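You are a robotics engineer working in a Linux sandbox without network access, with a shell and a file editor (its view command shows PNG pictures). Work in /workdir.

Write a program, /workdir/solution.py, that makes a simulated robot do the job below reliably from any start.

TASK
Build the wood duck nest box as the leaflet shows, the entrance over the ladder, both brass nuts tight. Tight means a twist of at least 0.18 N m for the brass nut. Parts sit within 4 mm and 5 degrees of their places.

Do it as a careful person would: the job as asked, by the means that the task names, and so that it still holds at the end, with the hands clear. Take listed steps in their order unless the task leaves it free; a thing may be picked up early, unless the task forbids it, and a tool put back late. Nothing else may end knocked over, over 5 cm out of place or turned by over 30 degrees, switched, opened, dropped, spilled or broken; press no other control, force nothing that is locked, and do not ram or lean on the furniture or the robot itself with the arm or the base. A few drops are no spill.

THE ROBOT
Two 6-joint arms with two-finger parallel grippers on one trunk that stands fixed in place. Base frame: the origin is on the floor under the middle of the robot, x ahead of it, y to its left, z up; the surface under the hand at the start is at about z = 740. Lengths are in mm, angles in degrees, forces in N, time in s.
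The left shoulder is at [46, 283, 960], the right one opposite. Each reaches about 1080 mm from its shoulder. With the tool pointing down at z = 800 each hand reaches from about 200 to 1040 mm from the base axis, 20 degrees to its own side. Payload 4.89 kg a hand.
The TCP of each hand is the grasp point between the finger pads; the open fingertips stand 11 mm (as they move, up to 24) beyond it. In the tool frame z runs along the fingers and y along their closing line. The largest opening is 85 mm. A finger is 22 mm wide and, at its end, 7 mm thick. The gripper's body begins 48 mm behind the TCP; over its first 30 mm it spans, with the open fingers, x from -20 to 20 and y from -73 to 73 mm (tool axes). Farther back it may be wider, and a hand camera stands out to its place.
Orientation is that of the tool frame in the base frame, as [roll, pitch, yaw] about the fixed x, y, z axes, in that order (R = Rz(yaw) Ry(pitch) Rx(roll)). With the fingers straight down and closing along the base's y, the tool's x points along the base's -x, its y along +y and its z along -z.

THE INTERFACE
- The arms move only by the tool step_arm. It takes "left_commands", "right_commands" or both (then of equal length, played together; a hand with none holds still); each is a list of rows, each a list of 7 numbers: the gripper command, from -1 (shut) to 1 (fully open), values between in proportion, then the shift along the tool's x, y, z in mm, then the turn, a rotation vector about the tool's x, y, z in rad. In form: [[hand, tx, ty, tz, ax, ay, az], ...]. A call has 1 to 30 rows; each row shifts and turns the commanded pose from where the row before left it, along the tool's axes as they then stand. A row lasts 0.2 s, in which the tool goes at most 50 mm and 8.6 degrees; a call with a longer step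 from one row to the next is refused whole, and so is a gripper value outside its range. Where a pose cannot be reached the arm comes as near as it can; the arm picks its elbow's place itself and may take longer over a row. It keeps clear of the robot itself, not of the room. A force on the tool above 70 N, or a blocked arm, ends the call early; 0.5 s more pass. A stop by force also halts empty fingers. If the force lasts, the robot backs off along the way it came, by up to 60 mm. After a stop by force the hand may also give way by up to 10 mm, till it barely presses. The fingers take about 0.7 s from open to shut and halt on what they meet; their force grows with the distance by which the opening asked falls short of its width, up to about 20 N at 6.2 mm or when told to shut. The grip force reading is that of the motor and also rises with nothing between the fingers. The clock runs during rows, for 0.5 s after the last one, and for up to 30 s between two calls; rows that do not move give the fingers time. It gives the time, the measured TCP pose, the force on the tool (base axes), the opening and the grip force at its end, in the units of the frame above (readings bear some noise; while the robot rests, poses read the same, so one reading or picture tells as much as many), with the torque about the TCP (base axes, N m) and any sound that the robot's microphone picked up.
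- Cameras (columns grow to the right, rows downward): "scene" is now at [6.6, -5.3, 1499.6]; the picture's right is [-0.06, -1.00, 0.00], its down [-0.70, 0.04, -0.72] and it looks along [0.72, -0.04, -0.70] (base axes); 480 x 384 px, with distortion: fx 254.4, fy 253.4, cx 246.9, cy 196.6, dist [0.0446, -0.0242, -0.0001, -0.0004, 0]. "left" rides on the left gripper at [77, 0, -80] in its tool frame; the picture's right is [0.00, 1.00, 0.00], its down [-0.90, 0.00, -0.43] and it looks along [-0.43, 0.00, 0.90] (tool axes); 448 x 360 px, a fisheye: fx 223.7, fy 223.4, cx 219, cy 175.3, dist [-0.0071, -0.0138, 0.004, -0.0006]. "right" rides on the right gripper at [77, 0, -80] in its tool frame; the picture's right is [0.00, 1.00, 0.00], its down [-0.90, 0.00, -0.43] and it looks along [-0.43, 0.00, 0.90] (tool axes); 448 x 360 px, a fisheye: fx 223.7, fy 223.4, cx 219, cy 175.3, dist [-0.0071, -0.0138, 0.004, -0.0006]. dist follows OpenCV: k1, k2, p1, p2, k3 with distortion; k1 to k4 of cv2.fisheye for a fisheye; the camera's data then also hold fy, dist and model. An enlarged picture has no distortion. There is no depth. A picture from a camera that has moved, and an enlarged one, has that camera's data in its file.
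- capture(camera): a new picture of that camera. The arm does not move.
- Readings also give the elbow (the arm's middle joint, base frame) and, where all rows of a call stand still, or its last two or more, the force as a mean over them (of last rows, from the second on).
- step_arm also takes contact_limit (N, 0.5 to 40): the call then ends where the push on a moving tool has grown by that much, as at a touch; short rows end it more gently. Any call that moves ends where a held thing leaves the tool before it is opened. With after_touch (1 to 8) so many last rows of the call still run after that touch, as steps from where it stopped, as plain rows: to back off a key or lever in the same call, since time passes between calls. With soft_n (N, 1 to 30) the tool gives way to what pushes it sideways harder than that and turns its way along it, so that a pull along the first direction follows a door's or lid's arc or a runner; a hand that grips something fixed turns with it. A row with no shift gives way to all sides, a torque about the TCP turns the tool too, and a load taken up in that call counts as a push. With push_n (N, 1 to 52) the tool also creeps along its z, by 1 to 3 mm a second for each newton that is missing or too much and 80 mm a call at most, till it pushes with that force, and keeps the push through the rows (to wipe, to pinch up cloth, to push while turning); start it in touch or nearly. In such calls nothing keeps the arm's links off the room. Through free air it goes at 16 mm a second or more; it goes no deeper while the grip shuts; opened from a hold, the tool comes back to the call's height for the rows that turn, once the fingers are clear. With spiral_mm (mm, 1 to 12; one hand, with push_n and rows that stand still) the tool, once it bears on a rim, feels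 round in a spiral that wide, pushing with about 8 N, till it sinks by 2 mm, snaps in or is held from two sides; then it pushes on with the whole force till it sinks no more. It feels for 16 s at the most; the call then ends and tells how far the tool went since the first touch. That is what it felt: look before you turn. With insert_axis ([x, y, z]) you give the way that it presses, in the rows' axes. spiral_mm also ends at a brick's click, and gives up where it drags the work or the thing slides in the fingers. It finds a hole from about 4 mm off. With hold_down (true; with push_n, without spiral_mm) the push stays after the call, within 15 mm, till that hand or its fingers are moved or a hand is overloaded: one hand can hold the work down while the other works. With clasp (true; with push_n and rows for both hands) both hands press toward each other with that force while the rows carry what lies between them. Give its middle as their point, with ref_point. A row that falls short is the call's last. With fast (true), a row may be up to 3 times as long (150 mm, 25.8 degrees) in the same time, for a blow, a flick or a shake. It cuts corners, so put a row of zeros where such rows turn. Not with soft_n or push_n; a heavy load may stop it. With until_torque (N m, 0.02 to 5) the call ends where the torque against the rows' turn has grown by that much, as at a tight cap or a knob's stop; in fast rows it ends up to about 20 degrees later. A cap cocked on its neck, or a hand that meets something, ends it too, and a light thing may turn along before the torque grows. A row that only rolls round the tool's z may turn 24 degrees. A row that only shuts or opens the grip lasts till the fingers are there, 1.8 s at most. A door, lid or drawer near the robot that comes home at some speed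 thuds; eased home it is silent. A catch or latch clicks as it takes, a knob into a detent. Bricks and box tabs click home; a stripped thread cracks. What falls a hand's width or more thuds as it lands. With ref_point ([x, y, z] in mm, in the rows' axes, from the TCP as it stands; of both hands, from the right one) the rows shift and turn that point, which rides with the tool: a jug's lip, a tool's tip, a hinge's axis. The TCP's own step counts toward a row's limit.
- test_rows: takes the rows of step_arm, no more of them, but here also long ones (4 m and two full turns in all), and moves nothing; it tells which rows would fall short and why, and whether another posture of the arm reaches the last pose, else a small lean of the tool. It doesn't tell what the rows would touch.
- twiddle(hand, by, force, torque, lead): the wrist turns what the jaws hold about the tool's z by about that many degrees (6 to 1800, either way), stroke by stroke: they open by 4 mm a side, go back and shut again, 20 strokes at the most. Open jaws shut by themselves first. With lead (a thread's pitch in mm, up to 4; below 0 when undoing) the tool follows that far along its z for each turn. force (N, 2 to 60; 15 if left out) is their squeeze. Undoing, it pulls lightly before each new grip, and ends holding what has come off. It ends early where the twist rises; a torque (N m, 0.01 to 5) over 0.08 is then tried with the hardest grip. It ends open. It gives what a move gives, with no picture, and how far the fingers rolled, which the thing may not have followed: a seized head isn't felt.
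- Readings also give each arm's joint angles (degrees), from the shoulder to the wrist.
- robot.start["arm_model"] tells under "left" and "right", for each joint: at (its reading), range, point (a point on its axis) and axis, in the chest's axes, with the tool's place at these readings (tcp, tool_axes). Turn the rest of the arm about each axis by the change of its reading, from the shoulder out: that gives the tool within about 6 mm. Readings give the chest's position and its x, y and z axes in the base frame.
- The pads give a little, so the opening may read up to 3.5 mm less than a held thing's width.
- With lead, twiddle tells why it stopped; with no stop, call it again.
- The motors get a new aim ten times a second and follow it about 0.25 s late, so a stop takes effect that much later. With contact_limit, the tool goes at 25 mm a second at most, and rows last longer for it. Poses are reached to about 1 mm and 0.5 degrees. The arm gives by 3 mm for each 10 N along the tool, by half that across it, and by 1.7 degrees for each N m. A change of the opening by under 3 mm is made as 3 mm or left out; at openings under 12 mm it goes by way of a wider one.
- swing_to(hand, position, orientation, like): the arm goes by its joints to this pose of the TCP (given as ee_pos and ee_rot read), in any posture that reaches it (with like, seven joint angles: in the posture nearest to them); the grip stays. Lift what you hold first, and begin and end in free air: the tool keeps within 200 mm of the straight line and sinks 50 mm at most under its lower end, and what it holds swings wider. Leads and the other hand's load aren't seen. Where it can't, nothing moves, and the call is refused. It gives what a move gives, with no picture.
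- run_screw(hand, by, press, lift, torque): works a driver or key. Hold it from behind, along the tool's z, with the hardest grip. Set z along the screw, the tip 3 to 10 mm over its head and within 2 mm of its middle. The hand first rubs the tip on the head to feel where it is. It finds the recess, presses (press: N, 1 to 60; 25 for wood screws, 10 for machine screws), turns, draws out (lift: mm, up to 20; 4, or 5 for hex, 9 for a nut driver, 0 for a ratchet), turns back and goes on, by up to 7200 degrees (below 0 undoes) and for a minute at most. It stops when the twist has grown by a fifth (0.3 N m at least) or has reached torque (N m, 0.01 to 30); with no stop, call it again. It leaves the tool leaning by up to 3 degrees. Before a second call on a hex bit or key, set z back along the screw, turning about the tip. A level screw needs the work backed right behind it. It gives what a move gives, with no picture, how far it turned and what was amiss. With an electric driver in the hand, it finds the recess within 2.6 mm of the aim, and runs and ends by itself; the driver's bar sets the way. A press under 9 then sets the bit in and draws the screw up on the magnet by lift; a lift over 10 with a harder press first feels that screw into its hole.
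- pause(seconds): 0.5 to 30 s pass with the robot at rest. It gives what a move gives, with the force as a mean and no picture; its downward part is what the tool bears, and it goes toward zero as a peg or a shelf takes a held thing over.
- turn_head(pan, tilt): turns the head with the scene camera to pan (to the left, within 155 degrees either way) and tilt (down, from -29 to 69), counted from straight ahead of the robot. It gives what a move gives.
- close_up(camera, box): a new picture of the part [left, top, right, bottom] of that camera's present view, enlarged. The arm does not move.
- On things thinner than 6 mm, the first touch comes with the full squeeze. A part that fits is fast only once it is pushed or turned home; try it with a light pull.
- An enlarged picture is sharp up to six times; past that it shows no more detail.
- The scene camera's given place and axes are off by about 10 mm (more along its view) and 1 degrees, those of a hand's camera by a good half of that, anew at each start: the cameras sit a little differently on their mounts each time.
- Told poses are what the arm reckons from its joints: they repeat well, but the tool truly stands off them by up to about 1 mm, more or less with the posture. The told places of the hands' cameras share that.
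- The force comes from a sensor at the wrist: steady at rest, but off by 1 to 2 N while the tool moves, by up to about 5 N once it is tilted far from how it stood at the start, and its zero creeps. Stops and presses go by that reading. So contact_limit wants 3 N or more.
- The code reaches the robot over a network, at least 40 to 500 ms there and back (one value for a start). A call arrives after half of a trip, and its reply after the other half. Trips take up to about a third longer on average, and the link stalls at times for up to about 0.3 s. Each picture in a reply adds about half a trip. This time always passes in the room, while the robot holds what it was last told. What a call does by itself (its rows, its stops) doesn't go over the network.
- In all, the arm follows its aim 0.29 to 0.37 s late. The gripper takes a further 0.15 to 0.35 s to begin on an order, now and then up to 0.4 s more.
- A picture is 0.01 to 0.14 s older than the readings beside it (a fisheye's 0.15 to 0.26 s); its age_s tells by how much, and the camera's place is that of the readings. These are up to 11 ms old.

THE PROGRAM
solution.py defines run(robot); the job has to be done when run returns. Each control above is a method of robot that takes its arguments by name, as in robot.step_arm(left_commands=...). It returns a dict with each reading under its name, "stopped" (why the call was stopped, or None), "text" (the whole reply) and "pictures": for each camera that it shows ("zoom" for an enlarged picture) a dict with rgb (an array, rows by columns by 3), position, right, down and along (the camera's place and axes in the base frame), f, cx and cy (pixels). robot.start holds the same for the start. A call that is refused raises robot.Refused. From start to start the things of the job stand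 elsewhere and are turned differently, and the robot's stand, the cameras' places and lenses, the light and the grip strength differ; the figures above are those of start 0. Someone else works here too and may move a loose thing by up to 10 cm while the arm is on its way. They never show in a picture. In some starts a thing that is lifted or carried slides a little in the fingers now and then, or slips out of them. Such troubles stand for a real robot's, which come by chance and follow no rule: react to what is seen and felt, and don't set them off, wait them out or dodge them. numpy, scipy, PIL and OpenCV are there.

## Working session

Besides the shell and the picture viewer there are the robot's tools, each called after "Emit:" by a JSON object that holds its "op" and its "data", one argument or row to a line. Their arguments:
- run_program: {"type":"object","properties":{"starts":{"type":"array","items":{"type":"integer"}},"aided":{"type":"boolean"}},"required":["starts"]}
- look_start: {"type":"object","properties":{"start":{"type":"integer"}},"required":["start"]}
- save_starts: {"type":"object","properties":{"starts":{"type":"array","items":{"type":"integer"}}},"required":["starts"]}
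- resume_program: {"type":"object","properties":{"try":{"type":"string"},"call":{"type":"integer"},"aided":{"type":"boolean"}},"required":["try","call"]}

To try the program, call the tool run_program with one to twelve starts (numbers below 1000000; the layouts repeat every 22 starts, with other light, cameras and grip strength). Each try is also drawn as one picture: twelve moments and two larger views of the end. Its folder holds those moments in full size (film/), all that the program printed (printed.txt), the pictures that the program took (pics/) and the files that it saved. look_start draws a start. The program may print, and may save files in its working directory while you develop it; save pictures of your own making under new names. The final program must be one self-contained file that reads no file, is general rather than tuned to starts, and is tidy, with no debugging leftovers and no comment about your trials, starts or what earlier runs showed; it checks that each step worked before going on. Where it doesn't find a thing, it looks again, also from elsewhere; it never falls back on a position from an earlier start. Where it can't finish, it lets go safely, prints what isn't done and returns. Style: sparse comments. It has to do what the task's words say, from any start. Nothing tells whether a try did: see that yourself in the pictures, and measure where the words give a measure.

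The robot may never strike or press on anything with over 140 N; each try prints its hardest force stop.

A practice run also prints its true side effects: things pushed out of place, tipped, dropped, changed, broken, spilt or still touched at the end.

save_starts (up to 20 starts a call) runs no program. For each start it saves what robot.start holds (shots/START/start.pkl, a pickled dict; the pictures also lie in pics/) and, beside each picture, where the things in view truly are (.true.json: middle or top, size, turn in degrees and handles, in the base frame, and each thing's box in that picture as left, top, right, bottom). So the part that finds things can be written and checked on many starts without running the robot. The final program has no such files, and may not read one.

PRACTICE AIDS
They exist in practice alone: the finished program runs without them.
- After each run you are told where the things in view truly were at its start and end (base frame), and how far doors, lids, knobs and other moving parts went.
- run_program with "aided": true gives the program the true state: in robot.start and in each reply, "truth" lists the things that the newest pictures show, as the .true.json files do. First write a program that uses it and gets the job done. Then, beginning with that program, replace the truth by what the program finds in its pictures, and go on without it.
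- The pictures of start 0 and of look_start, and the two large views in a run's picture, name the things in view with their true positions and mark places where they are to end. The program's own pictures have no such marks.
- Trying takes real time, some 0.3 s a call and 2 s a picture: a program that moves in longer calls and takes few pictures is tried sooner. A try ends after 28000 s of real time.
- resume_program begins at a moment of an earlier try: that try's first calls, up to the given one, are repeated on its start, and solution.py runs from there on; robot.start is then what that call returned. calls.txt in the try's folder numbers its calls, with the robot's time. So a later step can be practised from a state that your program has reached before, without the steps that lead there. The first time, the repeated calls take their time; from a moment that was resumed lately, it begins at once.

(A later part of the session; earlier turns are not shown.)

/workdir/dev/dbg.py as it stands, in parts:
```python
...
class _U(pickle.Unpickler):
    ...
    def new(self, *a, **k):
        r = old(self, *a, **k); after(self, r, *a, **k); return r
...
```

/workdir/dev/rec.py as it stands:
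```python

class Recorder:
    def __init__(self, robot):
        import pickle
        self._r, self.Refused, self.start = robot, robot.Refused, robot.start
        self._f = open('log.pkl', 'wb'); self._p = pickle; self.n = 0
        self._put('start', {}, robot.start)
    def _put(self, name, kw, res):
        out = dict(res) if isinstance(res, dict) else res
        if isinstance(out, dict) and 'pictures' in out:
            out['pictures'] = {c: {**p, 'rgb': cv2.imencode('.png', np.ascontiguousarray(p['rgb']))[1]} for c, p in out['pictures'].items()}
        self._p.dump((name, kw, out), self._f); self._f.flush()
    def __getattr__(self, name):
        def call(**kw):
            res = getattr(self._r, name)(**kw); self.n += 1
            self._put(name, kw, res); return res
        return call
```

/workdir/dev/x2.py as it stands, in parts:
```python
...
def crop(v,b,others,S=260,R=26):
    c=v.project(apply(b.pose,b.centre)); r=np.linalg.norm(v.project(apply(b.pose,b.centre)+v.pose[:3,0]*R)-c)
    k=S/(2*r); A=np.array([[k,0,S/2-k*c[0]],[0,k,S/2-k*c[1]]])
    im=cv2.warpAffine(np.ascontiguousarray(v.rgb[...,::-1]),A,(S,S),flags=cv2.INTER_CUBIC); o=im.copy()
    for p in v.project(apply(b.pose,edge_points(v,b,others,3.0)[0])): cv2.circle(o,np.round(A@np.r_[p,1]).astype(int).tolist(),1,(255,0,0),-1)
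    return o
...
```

View /workdir/dev/v/sheet.png

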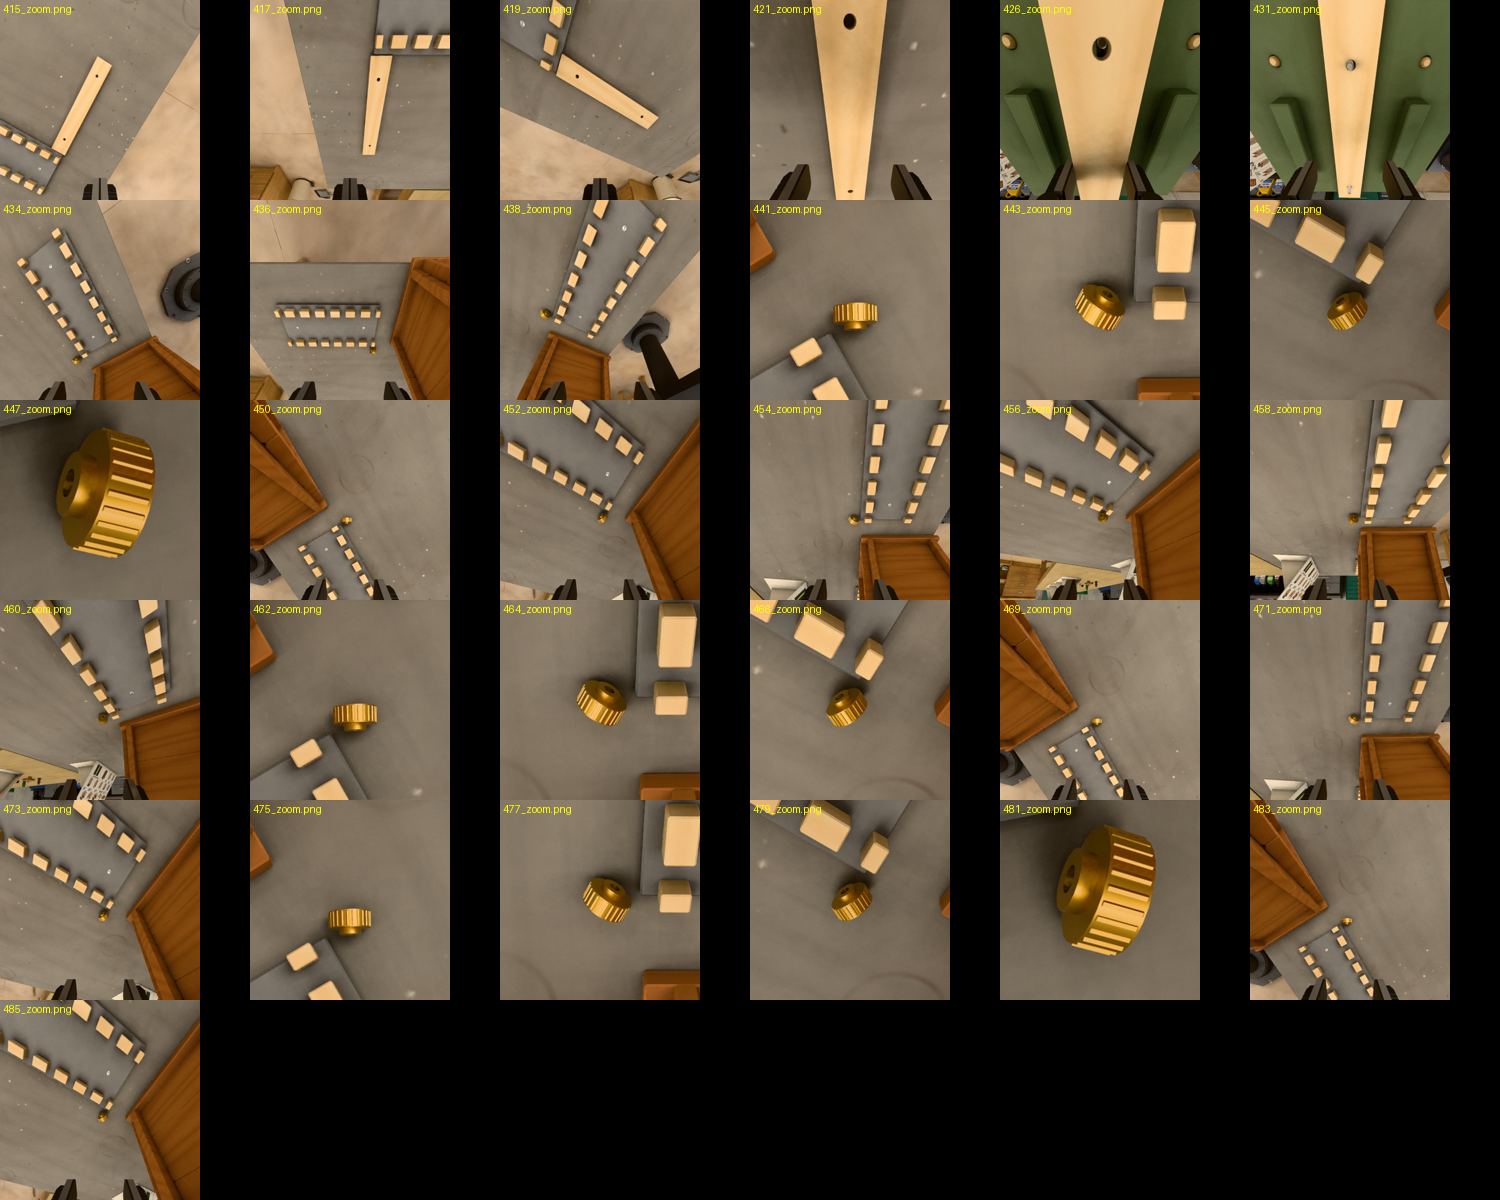

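```bash
cd /workdir; cat src/d_seek.py; sed -n 1,200p src/b_shapes.py
```

```text
# ---------------------------------------------------------------- finding a part in any attitude

class Seeker:
    """Scores many poses of a body at once against the colour and the edges that nothing else accounts for."""

    def __init__(self, views, body, others, table):
        self.views, self.body, self.others, self.random = views, body, others, np.random.default_rng(0)
        self.centre, self.size = body.centre, np.ptp(body.shape.edges, axis=(0, 1)) / 2
        self.solids, self.ground = (Boxes.join([Boxes.of(b.shape, b.pose) for b in others + [table] if b.name != but])
                                    for but in ("rack", "leaflet"))
        self.sample_shape()
        self.maps = [self.evidence(view, table) for view in views]

    def sample_shape(self, count=120):
        """Points on the faces and edges, and the area or length that each shows toward all sides."""
        shape, random = self.body.shape, self.random
        areas = 8 * shape.halves.prod(1, keepdims=True) / shape.halves
        box, axis = np.divmod(random.choice(areas.size, count, p=areas.ravel() / areas.sum()), 3)
        normals = np.eye(3)[axis] * (-1.0) ** np.arange(count)[:, None]
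        P = np.where(normals == 0, random.uniform(-1, 1, (count, 3)), normals) * shape.halves[box]
        self.faces = (shape.poses[box, :3, :3] @ P[..., None])[..., 0] + shape.poses[box, :3, 3]
        normals = (shape.poses[box, :3, :3] @ normals[..., None])[..., 0]
        runs = shape.edges[:, 1] - shape.edges[:, 0]
        total = np.r_[0, np.cumsum(np.linalg.norm(runs, axis=1))]
        at = np.interp((np.arange(count) + 0.5) / count * total[-1], total, np.arange(len(total)))
        self.edges = shape.edges[at.astype(int), 0] + (at % 1)[:, None] * runs[at.astype(int)]
        self.along = unit(runs[at.astype(int)])
        k = np.arange(200) + 0.5
        z = 1 - k / 100
        self.sides = np.c_[np.sqrt(1 - z * z) * np.cos(2.4 * k), np.sqrt(1 - z * z) * np.sin(2.4 * k), z]
        P = np.tile(np.r_[self.faces, self.edges], (len(k), 1))
        free = first_hit(P, np.repeat(self.sides, 2 * count, axis=0), [self.body.at(np.eye(4))]) == np.inf
        free = free.reshape(len(k), 2, count)
        area, length = np.maximum(self.sides @ normals.T, 0) * free[:, 0], free[:, 1] * 1.0
        self.area, self.length = area / area.sum(1).mean(), length / length.sum(1).mean()

    def evidence(self, view, table):
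        """Images of the depth of the known things, of the gain for covering a pixel and of the stray edges."""
        h, w = view.rgb.shape[:2]
        uv = np.stack(np.meshgrid(np.arange(w), np.arange(h)), -1)
        coarse = uv[1::3, 1::3].reshape(-1, 2)
        rays = np.c_[(coarse - view.centre) / view.focal, np.ones(len(coarse))] @ view.pose[:3, :3].T

        def depth(bodies):
            hits = np.minimum(first_hit(view.pose[:3, 3], rays, bodies, 0), 9999).reshape(uv[1::3, 1::3].shape[:2])
            return cv2.resize(hits.astype(np.float32), (w, h), interpolation=cv2.INTER_NEAREST)

        alike = [b for b in self.others if b.kind and b.kind.colour == self.body.kind.colour]
        new = ~view.covered(uv, alike) & (depth([table]) < 9999)
        gain = np.where(coloured(view, uv, self.body.kind.colour), new * 1.0, -1.0).astype(np.float32)
        stray = np.ones((h, w), np.uint8)
        for other in self.others:
            if len(other.shape.edges):
                for point in view.project(apply(other.pose, edge_points(view, other, self.others, 2.0)[0])):
                    cv2.circle(stray, np.round(point).astype(int).tolist(), 2, 0, -1)
        return depth(self.others + view.own), gain, view.slopes * stray[..., None]

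    def blur(self, pixels):
        self.blurred = [(cv2.dilate(depth, np.ones((3, 3))), cv2.GaussianBlur(gain, (0, 0), pixels),
                         cv2.GaussianBlur(slopes, (0, 0), pixels) * pixels ** 0.5) for depth, gain, slopes in self.maps]

    def shown(self, view, depth, Q):
        uv = view.pixels(Q)
        return uv, pick(depth, uv, cv2.INTER_NEAREST) > Q[..., 2] - 4

    def score(self, poses, edges=1.5):
        total = np.zeros(len(poses))
        for view, (depth, gain, slopes) in zip(self.views, self.blurred):
            for k in range(0, len(poses), 1000):
                M = inv(view.pose) @ poses[k:k + 1000]
                turn, place = M[:, :3, :3].transpose(0, 2, 1), M[:, None, :3, 3]
                side = (-(turn @ (self.centre @ turn + place[:, 0])[..., None])[..., 0] @ self.sides.T).argmax(1)
                uv, shown = self.shown(view, depth, self.faces @ turn + place)
                total[k:k + 1000] += (pick(gain, uv) * shown * self.area[side]).sum(1)
                if edges:
                    Q = self.edges @ turn + place
                    uv, shown = self.shown(view, depth, Q)
                    run = unit(view.pixels(Q + self.along @ turn) - uv)
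                    found = (pick(slopes, uv) * across(run[..., ::-1] * (1, -1))).sum(2)
                    total[k:k + 1000] += edges * ((found - 0.12) * shown * self.length[side]).sum(1)
        return total / len(self.views)

    def sunk(self, poses):
        """How deep the body would stick in the other things."""
        return np.maximum(-Boxes.of(self.body.shape, poses).distance(self.solids), 0)

    def rests(self, pose):
        return self.sunk(pose[None])[0] < 11 and Boxes.of(self.body.shape, pose[None]).distance(self.ground)[0] < 6

    def scatter(self, spot, count=24000):
        """Poses all round the spot, most where the views show the colour."""
        P = spot * (1, 1, 0) + self.random.uniform((-260, -260, TABLE), (260, 260, TABLE + 460), (400, 1000, 3))
        odds = np.exp(-(P[..., 2] - TABLE) / 150)
        for view, (depth, gain, _) in zip(self.views, self.blurred):
            uv, shown = self.shown(view, depth, apply(inv(view.pose), P))
            odds *= np.where(shown, np.exp(2 * pick(gain, uv)), 0.3)
        poses = np.tile(np.eye(4), (count, 1, 1))
        poses[:, :3, :3] = Rotation.from_quat(self.random.normal(size=(count, 4))).as_matrix()
        poses[:, :3, 3] = self.random.choice(P.reshape(-1, 3), count, p=odds.ravel() / odds.sum())
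        return poses @ shift(*-self.centre)

    def climb(self, poses, step, tries):
        """Replaces each pose by the best of some near it."""
        arms = np.sqrt((self.size ** 2).sum() - self.size ** 2)
        spread = np.r_[1, 1, 1, np.degrees(1.3 / arms)] * step * min(1, self.size.max() / 40)
        moves = self.random.normal(size=(tries, 6)) * spread * self.random.uniform(0.15, 1, (tries, 1))
        moves[0] = 0
        near = poses[:, None] @ (shift(*self.centre) @ twists(moves) @ shift(*-self.centre))
        scores = self.score(near.reshape(-1, 4, 4)).reshape(len(poses), tries)
        return near[np.arange(len(poses)), scores.argmax(1)], scores.max(1)

    def distinct(self, poses, scores, count):
        """The best poses, leaving out those that fill much the same space as a better one."""
        poses = poses[np.argsort(-scores)]
        R = poses[:, :3, :3]
        marks = np.c_[R @ self.centre + poses[:, :3, 3], (R * self.size @ R.transpose(0, 2, 1)).reshape(-1, 9)]
        twins = cKDTree(marks).query_pairs(self.size.max() / 12, output_type="ndarray")
        return np.delete(poses, twins[:, 1], axis=0)[:count]

    def candidates(self, spot):
        self.blur(6)
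        poses = self.scatter(spot)
        poses = self.distinct(poses, self.score(poses, 0), 240)
        for step, pixels, keep in ((24, 6, 120), (16, 4, 60), (10, 3, 30), (6, 2, 12), (3, 1.2, 4)):
            self.blur(pixels)
            for _ in range(3):
                poses, scores = self.climb(poses, step, 4000 // len(poses))
            poses = self.distinct(poses, scores - np.maximum(self.sunk(poses) - step / 2, 0) / 50, keep)
        flips = [shift(*self.centre) @ rot(axis, 180) @ shift(*-self.centre) for axis in "xy"]
        doubtful = [] if self.body.kind.middle else [self.body.pose, *poses[:2]]
        return list(poses) + [pose @ flip for pose in doubtful for flip in flips]


ADRIFT = [5, 5, 5, 3, 3, 3]


def agreement(views, body, others):
    """The edges found less those missed, with each view fitted by itself."""
    total = 0
    for view in views:
        trial = body.at(body.pose)
        share, count = fit([view], {trial: [2, 2, 1, 1, 1, 0]}, others, reach=3)[trial]
        total += (share - 0.45) * count / 500
    return total


def seek(views, body, others, area, spot, closely=False):
    """Moves the body to the pose near the spot, in any attitude, that the views bear out; tells if there is one."""
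    near, far, right, left = area
    table = Body("table", cuboid((near, right, -60), (far, left, 0)), shift(z=TABLE))
    seeker, lying = Seeker(views, body, others, table), find(views, area, body.kind, others)
    best, merit = None, 0.08
    for pose in [body.pose] + ([lying.pose] if lying else []) + seeker.candidates(spot):
        trial = body.at(pose)
        share, count = fit(views, {trial: ADRIFT}, others, reach=6)[trial]
        trial.face_up()
        if trial.pose[2, 2] > math.cos(7 / body.kind.half[0]) and abs(trial.pose[2, 3] - TABLE) < 4.5:
            trial.pose = levelled(trial.pose @ shift(*body.centre), TABLE)
            share, count = fit(views, {trial: LYING}, others, reach=3)[trial]
        score = agreement(views, trial, others) if closely else seeker.score(trial.pose[None])[0] * share
        if share > 0.58 and count > 20 and score > merit and seeker.rests(trial.pose):
            best, merit = trial.pose, score
    if best is not None:
        body.pose = best
    return best is not None


# ---------------------------------------------------------------- shapes of the kit and the gripper

LENGTH, THICK, HEIGHT = 250.0, 15.0, 110.0
WALL, NOTCH, CHAMFER = 97.5, 9.0, 3.0
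PLATE, SOCKET = 19.0, 75.0
DOWEL, STUD = 68.0, 37.0
PITCH, RACK_BASE, RACK_SIDE = 44.0, 9.0, 335.0
RIDGE = PLATE + 3.5 * HEIGHT
FOOT = shift(0, SOCKET, PLATE)
ON_END = frame(np.array([[0.0, 1, 0], [0, 0, 1], [1, 0, 0]])) @ shift(100, 0, -9)


class Shape:
    """Edges to look for in pictures, and boxes (poses, half sizes) that hide things and can be run into."""

    def __init__(self, edges=(), poses=(), halves=()):
        self.edges = np.array(edges, float).reshape(-1, 2, 3)
        self.poses = np.array(poses, float).reshape(-1, 4, 4)
        self.halves = np.array(halves, float).reshape(-1, 3)

    def __add__(self, other):
        return Shape(np.r_[self.edges, other.edges], np.r_[self.poses, other.poses], np.r_[self.halves, other.halves])

    def at(self, M):
        return Shape(apply(M, self.edges), M @ self.poses, self.halves)


def together(shapes):
    return sum(shapes, Shape())


def loop(points):
    return Shape([(points[i - 1], points[i]) for i in range(len(points))])


def rectangle(x, y, z):
    return loop([(-x, -y, z), (x, -y, z), (x, y, z), (-x, y, z)])


def ellipse(rx, ry, z, n):
    t = np.arange(n) * 2 * np.pi / n
    grow = 2 / (1 + math.cos(np.pi / n))
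    return loop(np.c_[grow * rx * np.cos(t), grow * ry * np.sin(t), np.full(n, z)])


def cuboid(low, high):
    return Shape((), shift(*np.add(low, high) / 2), np.subtract(high, low) / 2)


def solid(x, y, z0, z1):
    return cuboid((-x, -y, z0), (x, y, z1))


def block(x, y, z0, z1):
    posts = [((a, b, z0), (a, b, z1)) for a in (-x, x) for b in (-y, y)]
    return rectangle(x, y, z0) + rectangle(x, y, z1) + Shape(posts) + solid(x, y, z0, z1)


def cylinder(r, z0, z1):
    return together(solid(0.97 * r, 0.26 * r, z0, z1).at(rot("z", a)) for a in range(0, 180, 30))


def disc(r, z0, z1):
    return ellipse(r, r, z0, 16) + ellipse(r, r, z1, 16) + cylinder(r, z0, z1)


def pair(shape, x):
    return shape.at(shift(-x)) + shape.at(shift(x))


def tube(x, y, wall, z0, z1):
    ends, sides = (pair(solid(wall / 2, b, z0, z1), a - wall / 2) for a, b in ((x, y), (y, x)))
    return Shape(block(x, y, z0, z1).edges) + rectangle(x - wall, y - wall, z1) + ends + sides.at(rot("z", 90))


def board(height, below, above):
    end, t, deep = LENGTH / 2, THICK / 2, HEIGHT / 4
    a, b = WALL - NOTCH, WALL + NOTCH

    def rim(z, inward, notched):
        if not notched:
            return [(end, z)]
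        c, d = z + inward * CHAMFER, z + inward * deep
        return [(a - CHAMFER, z), (a, c), (a, d), (b, d), (b, c), (b + CHAMFER, z), (end, z)]

    half = rim(0, 1, below) + rim(height, -1, above)[::-1]
    outline = half + [(-x, z) for x, z in half[::-1]]
    faces = together(loop([(x, y, z) for x, z in outline]) for y in (-t, t))
    across = Shape([((x, -t, z), (x, t, z)) for x, z in outline if abs(x) in (a, b, end)])
    return (faces + across + solid(a, t, 0, height) + solid(end, t, deep * below, height - deep * above)
            + pair(solid((end - b) / 2, t, 0, height), (end + b) / 2))


def peg(r, top, z0, z1):
    return ellipse(top, top, z1, 8) + solid(r, r, z0, z1 - 1.5)


def fingertip(gap):
    """How far the fingertips stand beyond the TCP."""
    return math.sqrt(57.5 ** 2 - (gap / 2 - 5.7) ** 2) - 33


def fingers_shape(gap):
    g, tip = gap / 2, fingertip(gap)
    finger = (cuboid((-11.5, g, tip - 40), (11.5, g + 8, tip)) + cuboid((-14, g, tip - 50), (14, g + 14, tip - 10))
              + cuboid((-15, g, tip - 64), (15, g + 31, tip - 35)) + cuboid((-20, g, tip - 70), (20, g + 12, tip - 40))
              + cuboid((-15, g, -65), (15, min(g + 42, 74), tip - 56)))
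    return finger + finger.at(rot("z", 180)) + solid(20, max(g + 31, 62), -85, -48)


HAND_BODY = (solid(21, 44, -95, -48) + solid(38, 38, -140, -88) + cuboid((-58, -18, -108), (-30, 18, -66))
             + cuboid((58, -17, -106), (96, 17, -70)) + cuboid((36, -7, -120), (62, 7, -95)))
RACK = solid(76, 153, 0, RACK_BASE) + pair(solid(9.5, 153, 0, 29.5), 55)

# half: the outline's half sides; level: the height it shows at; period: the turn that leaves it alike (0: any);
# middle: the height of its middle if it is alike upside down
Kind = collections.namedtuple("Kind", "name shape colour half level period middle", defaults=[None])
BOARD = Kind("wall board", board(HEIGHT, True, True), "cedar", (125, 7.5), 20, 180, HEIGHT / 2)
ENTRANCE = BOARD._replace(name="entrance board", shape=BOARD.shape + together(
    ellipse(50, 38.5, y, 28).at(shift(z=55) @ rot("x", 90)) for y in (-7.5, 7.5)))
TOP_BOARD = BOARD._replace(name="top board", middle=None, shape=(
    board(HEIGHT / 2, True, False) + pair(peg(4, 2.5, 55, 73), DOWEL) + peg(3, 2, 55, 55 + STUD)))
FLOOR = Kind("floor", block(125, 125, 0, PLATE)
             + pair(board(HEIGHT / 2, False, True).at(flat(0, 0, PLATE, 90)), WALL)
             + tube(31.8, 11.8, 6.2, PLATE, 44).at(shift(y=SOCKET)),
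             "cedar", (125, 125), 25, 360)
LADDER = Kind("ladder", block(100, 25, 4, 14)
              + together(block(4, 25, z, z + 4).at(shift(23.1 * k - 52.2)) for k in range(7) for z in (0, 14)),
              "pale", (100, 25), 12, 360, 9)
STANDING = LADDER.shape.at(ON_END)
ROOF = Kind("roof half", block(140, 64, 0, 12) + block(64.5, 10, 12, 31) + pair(ellipse(4.6, 4.6, 12, 10), WALL),
            "green", (140, 64), 8, 180)
BATTEN = Kind("batten", block(140, 22.1, 0, 12) + together(pair(ellipse(3.6, 3.6, z, 10), WALL) for z in (0, 12)),
              "pale", (140, 22), 9, 180, 6)
NUT = Kind("nut", disc(14, 4, 15) + disc(7.3, 0, 4) + together(ellipse(3.2, 3.2, z, 8) for z in (0, 15)),
           "brass", (14, 14), 10, 0)


def slot(side, k):
    """Where the k-th board from the middle of the table stands in its rack."""
    return shift(0, side * (k - 3) * PITCH, RACK_BASE)


def full_rack(side):
    return RACK + together((BOARD if k < 6 else TOP_BOARD).shape.at(slot(side, k)) for k in range(7))


def either_side_up(kind):
    return [np.eye(4)] + ([shift(z=2 * kind.middle) @ rot("x", 180)] if kind.middle else [])


def tipped(kind):
    """How a board lies on either face, or a nut on its rim."""
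    middle = np.ptp(kind.shape.edges[..., 2]) / 2
    return [shift(z=kind.half[1]) @ rot("x", turn) @ flat(0, 0, -middle, spin)
            for turn in (90, -90) for spin in ([0] if kind.period else range(0, 180, 30))]


class Body:
    def __init__(self, name, shape, pose, kind=None):
        self.name, self.shape, self.pose, self.kind = name, shape, pose, kind

    @classmethod
    def of(cls, kind, pose):
        return cls(kind.name, kind.shape, pose, kind)

    def at(self, pose):
        return Body(self.name, self.shape, pose, self.kind)

    @property
    def centre(self):
        """The middle of its outline, in its own axes."""
        return (self.shape.edges.max((0, 1)) + self.shape.edges.min((0, 1))) / 2

    @property
    def level(self):
        return self.pose[2, 2] > 1 - 1e-8

    def face_up(self):
        self.pose = max((self.pose @ flip for flip in either_side_up(self.kind)), key=lambda M: M[2, 2])
```

```bash
cd /workdir; cat > dev/ends.py <<'EOF'
import sys, glob, os
from PIL import Image, ImageDraw
runs = sorted(glob.glob(f'/workdir/runs/{sys.argv[1]}_start*'))
w, h = 375, 330
im = Image.new('RGB', (4 * w, h * ((len(runs) + 3) // 4)))
for i, r in enumerate(runs):
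    p = Image.open(sorted(glob.glob(r + '/film/*.png'))[-1]).convert('RGB')
    W, H = p.size
    p = p.crop((int(W * .2), int(H * .15), int(W * .8), int(H * .15 + W * .6 * h / w))).resize((w, h), Image.LANCZOS)
    im.paste(p, (i % 4 * w, i // 4 * h))
    ImageDraw.Draw(im).text((i % 4 * w + 3, i // 4 * h + 3), os.path.basename(r), fill='yellow')
im.save('/workdir/dev/v/ends.png')
EOF
python dev/ends.py 028; cat dev/mk.py; ls dev
```

```text
"""mk.py LAST [run step] [-q] [NAME=value ...] : development solution.py; prints the call to resume at"""
import sys, glob, base64, os
quick='-q' in sys.argv; argv=[a for a in sys.argv if a!='-q' and '=' not in a]; sets=[a for a in sys.argv if '=' in a]
last=int(argv[1]); cp=''
if len(argv)>2:
    b=open(f'/workdir/runs/{argv[2]}/check{argv[3]}.bin','rb').read(); cp=base64.b64encode(b).decode()
    print([l.strip() for l in open(f'/workdir/runs/{argv[2]}/printed.txt') if f'== {argv[3]} ' in l])
s=''.join(open(f).read() for f in sorted(glob.glob('/workdir/src/[a-y]_*.py'))+['/workdir/dev/rec.py','/workdir/dev/dbg.py'])
s+=f'LAST={last}\nQUICK={quick}\nCHECKPOINT={cp!r}\nDROPS=0\nSEED=0\nDROP_STEPS=range(99)\nDROP_NAME=""\n'+'\n'.join(sets)+'\n'+open('/workdir/dev/hook.py').read()
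compile(s,'solution.py','exec'); open('/workdir/solution.py','w').write(s)
base.py
build.sh
dbg.py
digest.sh
ends.py
fitlog.py
found.pkl
hook.py
lib.py
logs.py
mk.py
mont.py
mounts.pkl
rec.py
sheet.py
sub.py
t_bias.py
t_cal.py
t_d2.py
t_dbg.py
t_dims.py
t_fall.py
t_find.py
t_kin.py
t_many.py
t_plan.py
t_rack.py
t_redo.py
t_seek.py
t_step.py
t_survey.py
t_tab.py
t_tone.py
t_view.py
v
x.py
x2.py
x3.py
x4.py
x5.py
x6.py
x7.py
x8.py
x_look.py
x_lost.py
y1.py
y10.py
y11.py
y2.py
y3.py
y4.py
y5.py
y6.py
y7.py
y8.py
y9.py
```

View /workdir/dev/v/ends.png

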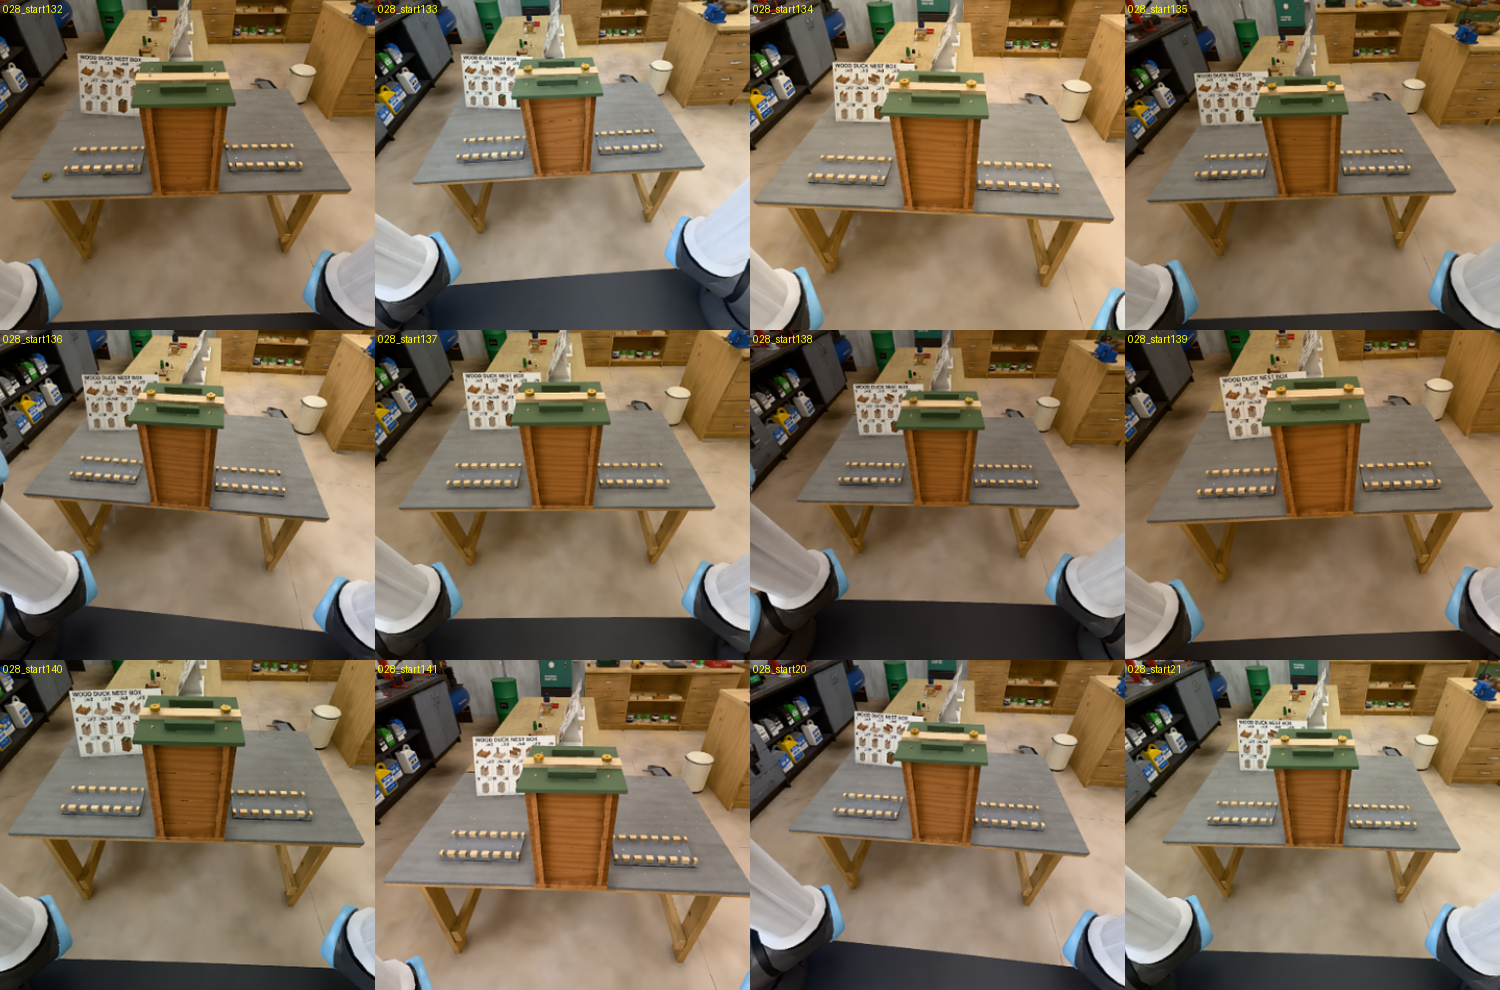

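```bash
cd /workdir; cat src/c_vision.py src/d_finding.py
```

```text
# ---------------------------------------------------------------- pictures and model fitting

FRAME = np.array([p for p in itertools.product(np.linspace(-1, 1, 5), repeat=3) if np.isin(p, (-1, 1)).sum() > 1])


def first_hit(origins, rays, bodies, slack=0.7):
    """At which multiple of its length each ray first meets one of the bodies."""
    out = np.full(len(rays), np.inf)
    for body in bodies:
        for pose, half in zip(body.pose @ body.shape.poses, body.shape.halves - slack):
            start, ray = (origins - pose[:3, 3]) @ pose[:3, :3], rays @ pose[:3, :3]
            ray = 1 / np.where(np.abs(ray) < 1e-6, 1e-6, ray)
            a, b = (-half - start) * ray, (half - start) * ray
            enter, leave = np.minimum(a, b).max(1), np.maximum(a, b).min(1)
            out = np.where((enter < leave) & (leave > 0), np.minimum(enter, out), out)
    return out


def pick(image, uv, mode=cv2.INTER_LINEAR):
    """The image's values at a table of pixels; 0 outside it."""
    uv = uv.astype(np.float32)
    return cv2.remap(image, uv[..., 0], uv[..., 1], mode)


class Camera:
    """pose is the error of the camera's mount, grey the table's colour as it sees it."""

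    def __init__(self, name):
        self.name, self.pose, self.grey = name, np.eye(4), None
        self.spread = [10, 10, 12, 1, 1, 1] if name == "scene" else [4, 4, 5, 0.5, 0.5, 0.5]


class View:
    def __init__(self, picture, camera, gap=85.0):
        self.camera, self.rgb = camera, picture["rgb"]
        self.model = picture.get("model", "pinhole")
        self.dist = picture.get("dist")
        self.focal = np.array([picture["f"], picture.get("fy", picture["f"])])
        self.centre = np.array([picture["cx"], picture["cy"]])
        axes = np.array([picture["right"], picture["down"], picture["along"]]).T
        self.told = frame(Rotation.from_matrix(axes).as_matrix(), picture["position"])
        self.tool = self.told @ inv(CAMERA)
        self.own = [] if camera.name == "scene" else [Body("gripper", fingers_shape(gap), self.tool)]

    @property
    def pose(self):
        return self.told @ self.camera.pose

    def pixels(self, P):
        k = self.dist
        if self.model == "fisheye":
            r = np.maximum(np.hypot(P[..., 0], P[..., 1]), 1e-6)
            t = np.arctan2(r, P[..., 2])
            u = t * t
            scale = t * (1 + u * (k[0] + u * (k[1] + u * (k[2] + u * k[3])))) / r
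            return self.centre + self.focal * P[..., :2] * np.where(t < 1.4, scale, 1e3)[..., None]
        xy = P[..., :2] / np.maximum(P[..., 2:], 1e-3)
        if self.model == "radial":
            u = np.minimum((xy ** 2).sum(-1, keepdims=True), 2.0)
            x, y = xy[..., :1], xy[..., 1:]
            xy = xy * (1 + u * (k[0] + u * (k[1] + u * k[4]))) + np.concatenate(
                [2 * k[2] * x * y + k[3] * (u + 2 * x * x), k[2] * (u + 2 * y * y) + 2 * k[3] * x * y], -1)
        return self.centre + self.focal * xy

    def project(self, P):
        return self.pixels(apply(inv(self.pose), P))

    def inside(self, uv, margin=3):
        h, w = self.rgb.shape[:2]
        ok = (uv >= margin).all(-1) & (uv[..., 0] < w - margin) & (uv[..., 1] < h - margin)
        if self.model == "fisheye":
            ok &= np.linalg.norm(uv - self.centre, axis=-1) < 216 - margin
        return ok

    def hidden(self, P, bodies):
        """Which points have one of the bodies between them and the camera."""
        return first_hit(self.pose[:3, 3], P - self.pose[:3, 3], list(bodies) + self.own) < 1

    def covered(self, uv, bodies):
        """Which pixels lie on or right beside one of the bodies."""
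        mask = np.zeros(self.rgb.shape[:2], np.uint8)
        for body in list(bodies) + self.own:
            for pose, half in zip(inv(self.pose) @ body.pose @ body.shape.poses, body.shape.halves):
                P = apply(pose, FRAME * half)
                P = P[P[:, 2] > np.maximum(5, 0.22 * np.hypot(P[:, 0], P[:, 1]))]
                if len(P) > 2:
                    cv2.fillConvexPoly(mask, cv2.convexHull(np.round(self.pixels(P)).astype(np.int32)), 1)
        return pick(cv2.dilate(mask, np.ones((3, 3))), uv, cv2.INTER_NEAREST) > 0

    def tones(self):
        return cv2.GaussianBlur(np.log(self.rgb.astype(np.float32) + 25), (0, 0), 0.7)

    def slopes(self):
        """For each pixel the tensor (xx, xy, yy) of its colour's slope, of size 1 at a clear edge."""
        gx, gy = (cv2.Sobel(self.tones, cv2.CV_32F, k, 1 - k, scale=0.25) for k in (1, 0))
        tensor = np.stack([(gx * gx).sum(2), (gx * gy).sum(2), (gy * gy).sum(2)], -1)
        size = np.sqrt(tensor[..., 0] + tensor[..., 2]) + 1e-6
        return tensor * (np.clip((size - 0.04) / 0.25, 0, 1) / size ** 2)[..., None]

    def sample(self, uv):
        uv = uv.astype(np.float32)
        return cv2.remap(self.tones, uv[..., 0], uv[..., 1], cv2.INTER_LINEAR, borderMode=cv2.BORDER_REPLICATE)


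def edge_points(view, body, others, spacing=6.0):
    """Points on the body's edges that the view should show, with the edges' directions (body axes)."""
    edges = body.shape.edges
    size = np.linalg.norm(edges[:, 1] - edges[:, 0], axis=1)
    fine = np.maximum(1, np.round(size / 1.2)).astype(int)
    which = np.repeat(np.arange(len(edges)), fine)
    part = (np.arange(len(which)) - np.repeat(np.cumsum(fine) - fine, fine) + 0.5) / fine[which]
    step = (edges[:, 1] - edges[:, 0])[which]
    P = edges[which, 0] + part[:, None] * step
    uv = view.project(apply(body.pose, P))
    run = np.linalg.norm(view.project(apply(body.pose, P + step / fine[which, None])) - uv, axis=1)
    run = np.where(view.inside(uv, 5), np.minimum(run, spacing), 0)
    clear = (np.minimum(part, 1 - part) * size[which] > 1.2) | (size[which] < 6.5)
    keep = (np.diff(np.floor(np.cumsum(run) / spacing), prepend=0) > 0) & clear
    P, step = P[keep], step[keep]
    seen = ~view.hidden(apply(body.pose, P), [body] + [b for b in others if b is not body])
    return P[seen], unit(step[seen])


def edge_geometry(view, pose, P, D):
    """Pixels, image normals and the gradient of the offset along the normal (camera axes)."""
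    M = inv(view.pose) @ pose
    Q = apply(M, P)
    uv = view.pixels(Q)
    J = np.stack([(view.pixels(Q + 0.1 * e) - uv) * 10 for e in np.eye(3)], -1)
    along = unit(np.einsum("nij,nj->ni", J, D @ M[:3, :3].T))
    normal = np.c_[-along[:, 1], along[:, 0]]
    return M, Q, uv, normal, np.einsum("ni,nij->nj", normal, J)


def edge_search(view, uv, normal, reach):
    """Offset (pixels) and strength of the likeliest colour step along each normal."""
    n = int(min(reach.max(), 45)) + 2
    s = np.arange(-n, n + 1.0)
    line = uv[:, None] + s[:, None] * normal[:, None]
    along = np.c_[normal[:, 1], -normal[:, 0]][:, None]
    tones = sum(view.sample(line + k * along) for k in (-2, 0, 2)) / 3
    slope = np.linalg.norm(tones[:, 2:] - tones[:, :-2], axis=2)
    left, mid, right = slope[:, :-2], slope[:, 1:-1], slope[:, 2:]
    s = s[2:-2]
    worth = np.sqrt(np.minimum(mid, 0.5)) * np.exp(-(s / reach[:, None]) ** 2)
    worth *= (mid >= left) & (mid > right) & (np.abs(s) <= reach[:, None])
    rows, best = np.arange(len(uv)), worth.argmax(1)
    left, mid, right = left[rows, best], mid[rows, best], right[rows, best]
    offset = s[best] + np.clip(0.5 * (right - left) / np.maximum(2 * mid - left - right, 1e-6), -0.5, 0.5)
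    return offset, np.where(worth[rows, best] > 0, mid, 0)


def fit(views, loose, others=(), reach=6.0):
    """Moves bodies (and camera mounts) till their edges lie on those in the views.

    loose maps each body or camera to its six prior spreads (mm, degrees; own axes).
    Returns for each body the share of its edge points that were found, and their number.
    """
    keys, first = list(loose), [k.pose for k in loose]
    spread = np.maximum(np.concatenate(list(loose.values())), 1e-4)
    bodies = [k for k in keys if isinstance(k, Body)]
    everything = bodies + [b for b in others if b not in bodies]
    moved = np.zeros(len(spread))
    reaches = [reach * 0.6 ** k for k in range(9) if reach * 0.6 ** k > 1.2] + [1.0, 1.0]
    for turn, span in enumerate(reaches):
        if turn in (0, len(reaches) - 2):
            points = [(v, b, *edge_points(v, b, everything)) for v in views for b in bodies]
            points = [p for p in points if len(p[2])]
        matches = []
        for view, body, P, D in points:
            _, _, uv, normal, slope = edge_geometry(view, body.pose, P, D)
            window = np.maximum(span * np.linalg.norm(slope, axis=1), 2.5)
            offset, strength = edge_search(view, uv, normal, window)
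            matches.append((uv + offset[:, None] * normal, np.clip((strength - 0.03) / 0.12, 0, 1), window))
        for softness in (0.5, 0.35, 0.25):
            H, b = np.diag(spread ** -2.0), -moved / spread ** 2
            found = {body: [0, 0] for body in bodies}
            for (view, body, P, D), (target, trust, window) in zip(points, matches):
                M, Q, uv, normal, slope = edge_geometry(view, body.pose, P, D)
                error = ((target - uv) * normal).sum(1)
                weight = trust / (1 + (error / (softness * window)) ** 2) ** 2 / (0.6 * window) ** 2
                own = slope @ M[:3, :3]
                J = np.zeros((len(P), len(spread)))
                k = 6 * keys.index(body)
                J[:, k:k + 6] = np.c_[own, np.radians(np.cross(P, own))]
                if view.camera in loose:
                    k = 6 * keys.index(view.camera)
                    J[:, k:k + 6] = -np.c_[slope, np.radians(np.cross(Q, slope))]
                H += J.T @ (J * weight[:, None])
                b += J.T @ (weight * error)
                close = np.abs(error) < np.maximum(1.2, 0.6 * np.linalg.norm(slope, axis=1))
                found[body][0] += int((close & (trust > 0.25)).sum())
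                found[body][1] += len(P)
            moved += np.linalg.solve(H, b)
            for k, key in enumerate(keys):
                key.pose = first[k] @ twist(moved[6 * k:6 * k + 6])
    return {body: (hits / max(count, 1), count) for body, (hits, count) in found.items()}


def steps(extent, step):
    n = int(extent / step + 0.5)
    return np.arange(-n, n + 1) * step


def across(normals):
    """Weights for a slope tensor that reward a slope along the normal and punish one across it."""
    x, y = normals[..., 0], normals[..., 1]
    return np.stack([1.3 * x * x - 0.3, 2.6 * x * y, 1.3 * y * y - 0.3], -1)


def sweep(view, body, others=(), **ranges):
    """Moves the body to the best of a grid of poses (x, y, z, roll, pitch, yaw; own axes)."""
    P, D = edge_points(view, body, others)
    if len(P) < 8:
        return 0.0
    P, D = P[::len(P) // 300 + 1], D[::len(P) // 300 + 1]
    x, y, z, roll, pitch, yaw = (ranges.get(k, [0.0]) for k in ("x", "y", "z", "roll", "pitch", "yaw"))
    moves = np.array(list(itertools.product(x, y, z)), float)
    grain = max([np.diff(v)[0] for v in (x, y, z) if len(v) > 1], default=1.0)
    slope = edge_geometry(view, body.pose, P, D)[4]
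    blur = max(0.8, 0.45 * grain * np.median(np.linalg.norm(slope, axis=1)))
    tensor = cv2.GaussianBlur(view.slopes, (0, 0), blur)
    best, start = -1.0, body.pose
    for turn in itertools.product(roll, pitch, yaw):
        turned = twist(np.r_[0, 0, 0, turn])
        form = across(edge_geometry(view, start @ turned, P, D)[3])
        for chunk in np.array_split(moves, len(moves) // 400 + 1):
            uv = view.project(apply(start, apply(turned, P) + chunk[:, None]))
            score = (pick(tensor, uv) * form).sum(2).mean(1)
            if score.max() > best:
                best, body.pose = score.max(), start @ shift(*chunk[score.argmax()]) @ turned
    return float(best)


def match(view, body):
    """The share of the body's edges that the view shows at best near its pose, and the pose where it does."""
    best = 0.0, body.pose
    for extent, depth, turn in ((39, 7, 0), (84, 28, 0), (84, 35, 2)):
        trial = body.at(body.pose)
        sweep(view, trial, x=steps(extent, 3), y=steps(extent, 3), z=steps(depth, 7), yaw=steps(turn, 2))
        sweep(view, trial, x=steps(4.5, 1.5), y=steps(3, 1.5), z=steps(6, 3), yaw=steps(2.4, 0.8))
        share = fit([view], {trial: [5, 5, 5, 1, 1, 1]}, reach=3.5)[trial][0]
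        best = max(best, (share, trial.pose), key=lambda option: option[0])
        if share > 0.85:
            break
    return best


def calibrate(views, body, spread):
    """Finds the body in the views of one camera, and from the differences the camera's mount; tells if it could."""
    camera, start = views[0].camera, body.pose
    matches = [(view, *match(view, body)) for view in views]
    seen = [(view, inv(view.pose) @ pose) for view, share, pose in matches if share > 0.78]
    if len(seen) < 2:
        return False
    prior = np.maximum(np.r_[spread, camera.spread], 1e-3)

    def misfit(v):
        errors = [untwist(inv(start @ twist(v[:6])) @ view.told @ twist(v[6:]) @ local) for view, local in seen]
        return np.r_[(np.array(errors) / [1, 1, 1, 0.4, 0.4, 0.2]).ravel(), v / prior]

    v = least_squares(misfit, np.zeros(12), x_scale=prior).x
    body.pose, camera.pose = start @ twist(v[:6]), twist(v[6:])
    return fit([view for view, _ in seen], {body: spread, camera: camera.spread}, reach=2.5)[body][0] > 0.72


# ---------------------------------------------------------------- finding things by their colour

# Ranges of red over green, green over blue and brightness (logarithms), counted from the table's.
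COLOURS = {
    "table": ((-0.06, 0.07), (-0.06, 0.09), (-1.2, 0.18)),
    "paper": ((-0.12, 0.02), (-0.14, 0.05), (0.15, 2.0)),
    "cedar": ((0.21, 0.8), (0.2, 1.3), (-2.0, 0.45)),
    "green": ((-0.45, -0.07), (0.1, 0.7), (-2.0, 0.2)),
    "pale": ((-0.08, 0.2), (0.07, 0.42), (-0.05, 2.0)),
    "brass": ((-0.08, 0.28), (0.38, 1.8), (-0.6, 0.7)),
}
CELL, LEAFLET = 3.0, 440.0


def hues(view, uv):
    t = view.sample(uv)
    return np.stack([t[..., 0] - t[..., 1], t[..., 1] - t[..., 2], t[..., 1]], -1)


def coloured(view, uv, colour):
    low, high = np.array(COLOURS[colour]).T
    c = hues(view, uv) - view.camera.grey
    return ((c > low) & (c < high)).all(-1)


def grid(area, z, cell=CELL):
    x, y = np.meshgrid(np.arange(area[0], area[1], cell), np.arange(area[2], area[3], cell))
    return np.stack([x, y, np.full_like(x, z)], -1)


def learn_grey(views, area):
    """The commonest dull colour on the table is the table's."""
    seen = []
    for view in views:
        uv = view.project(grid(area, TABLE, 8.0))
        seen.append(hues(view, uv)[view.inside(uv)])
    c = np.concatenate(seen)
    c = c[(np.abs(c[:, :2] - 0.09) < 0.2).all(1) & (c[:, 2] > 4.3)]
    tries = c[::len(c) // 60 + 1]
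    grey = max(tries, key=lambda g: (np.abs(c - g) < (0.03, 0.03, 0.15)).all(1).sum())
    views[0].camera.grey = np.median(c[(np.abs(c - grey) < (0.05, 0.05, 0.3)).all(1)], axis=0)


def chart(views, P, colour, others):
    """For a grid of points: 1 where the colour shows, -1 where another does, 0 where nothing is seen."""
    total, count = np.zeros(P.shape[:2]), np.zeros(P.shape[:2])
    for view in views:
        uv = view.project(P)
        seen = view.inside(uv) & ~view.covered(uv, others)
        total += seen * np.where(coloured(view, uv, colour), 1, -1)
        count += seen
    return (total / np.maximum(count, 1)).astype(np.float32)


def blobs(views, area, kind, others, count=3):
    """The likeliest poses on the table for a flat thing of that kind, with their scores."""
    a, b = kind.half
    margin = math.hypot(a, b) + 15
    P = grid(np.add(area, (-margin, margin, -margin, margin)), TABLE + kind.level)
    image = chart(views, P, kind.colour, others)
    x, y = np.meshgrid(*[steps(margin, CELL)] * 2)
    yaws = [0.0] if kind.period == 0 else np.arange(0, 90 if a == b else 180, 5.0)
    scores = []
    for yaw in yaws:
        c, s = math.cos(math.radians(yaw)), math.sin(math.radians(yaw))
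        out = np.maximum(np.abs(c * x + s * y) - a, np.abs(c * y - s * x) - b) if kind.period else np.hypot(x, y) - a
        core, ring = out < -1, (out > 3) & (out < 14)
        scores.append(cv2.filter2D(image, -1, (core / core.sum() - ring / ring.sum()).astype(np.float32) / 2))
    score, which = np.max(scores, 0), np.argmax(scores, 0)
    score[(P[..., 0] < area[0]) | (P[..., 0] > area[1]) | (P[..., 1] < area[2]) | (P[..., 1] > area[3])] = 0
    found = []
    while len(found) < count and score.max() > 0.2:
        at = np.unravel_index(score.argmax(), score.shape)
        found.append((flat(*P[at][:2], TABLE, yaws[which[at]]), float(score[at])))
        score[np.linalg.norm(P - P[at], axis=-1) < 1.6 * b] = 0
    return found


LYING = [8, 8, 0, 0, 0, 4]


def settle(views, body, others, extent, turn):
    """Fits a body that lies flat near its present pose; gives the share of its edges found and their number."""
    view = max(views, key=lambda v: len(edge_points(v, body, others)[0]))
    if extent > 3:
        sweep(view, body, others, x=steps(extent, 2), y=steps(extent, 2), yaw=steps(turn, 1.5))
    return fit(views, {body: np.multiply(LYING, [1, 1, 1, 1, 1, turn > 0])}, others, reach=3.5)[body]


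def borne_out(views, body, others):
    """Whether a fair part of the body is seen to hide the table, and it cuts into nothing else."""
    a, b = body.kind.half
    P = apply(body.pose, grid((-0.7 * a, 0.71 * a, -0.7 * b, 0.71 * b), body.kind.level, 0.2 * b))
    bare = chart(views, P, "table", others)
    solids = Boxes.join([Boxes.of(other.shape, other.pose) for other in others])
    return ((bare < 0).mean() > max(0.25, 2 * (bare > 0).mean())
            and Boxes.of(body.shape, body.pose[None]).distance(solids)[0] > -3)


def guesses(kind):
    """The turns that leave the outline alike but not the thing."""
    return range(0, kind.period or 1, 90 if kind.half[0] == kind.half[1] else 180)


def find(views, area, kind, others):
    """The body of that kind that is best borne out by colour and edges, or None."""
    best, merit = None, 0.0
    candidates = blobs(views, area, kind, others)
    for pose, score in candidates:
        if score < 0.7 * candidates[0][1]:
            break
        for turn in guesses(kind):
            body = Body.of(kind, pose @ rot("z", turn))
            share, count = settle(views, body, others, kind.half[1] / 8 + 5, 4.5 * (kind.period > 0))
            if share > 0.55 and count > 12 and share + score > merit and borne_out(views, body, others):
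                best, merit = body, share + score
    return best


def longest_run(values):
    """Start and end of the stretch with the greatest sum."""
    total = np.r_[0, np.cumsum(values)]
    end = int((total - np.minimum.accumulate(total)).argmax())
    return int(total[:end + 1].argmin()), end - 1


def find_table(views, area, others):
    """The table top's bounds: near, far, right, left."""
    P = grid(area, TABLE)
    image = chart(views, P, "table", others)
    right, left = longest_run(image[:, image.shape[1] // 3:2 * image.shape[1] // 3].sum(1))
    near, far = longest_run(image[right:left + 1].sum(0))
    return P[0, near, 0], P[0, far, 0], P[right, 0, 1], P[left, 0, 1]


def find_leaflet(views, area, others):
    """A block behind the leaflet's lower edge, or None."""
    P = grid(area, TABLE)
    paper = (chart(views, P, "paper", others) > 0).astype(np.uint8)
    paper = cv2.morphologyEx(cv2.morphologyEx(paper, cv2.MORPH_CLOSE, np.ones((5, 5))), cv2.MORPH_OPEN, np.ones((5, 5)))
    outlines = cv2.findContours(paper, cv2.RETR_EXTERNAL, cv2.CHAIN_APPROX_SIMPLE)[0]
    outline = max(outlines, key=cv2.contourArea, default=None)
    if outline is None or cv2.contourArea(outline) * CELL ** 2 < 5000:
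        return None
    hull = cv2.approxPolyDP(cv2.convexHull(outline), 2.5, True)[:, 0]
    corners = P[hull[:, 1], hull[:, 0]]
    a, b = max(zip(corners, np.roll(corners, 1, axis=0)), key=lambda e: e[1][1] - e[0][1])
    pose = flat(*a, math.degrees(math.atan2(a[0] - b[0], b[1] - a[1])))
    Q = apply(inv(pose), P[outline[:, 0, 1], outline[:, 0, 0]])
    ends = Q[Q[:, 0] < 50, 1]
    unseen = max(6, LEAFLET - np.ptp(ends))
    return Body("leaflet", cuboid((-6, ends.min() - unseen, 0), (200, ends.max() + unseen, 330)), pose)
```

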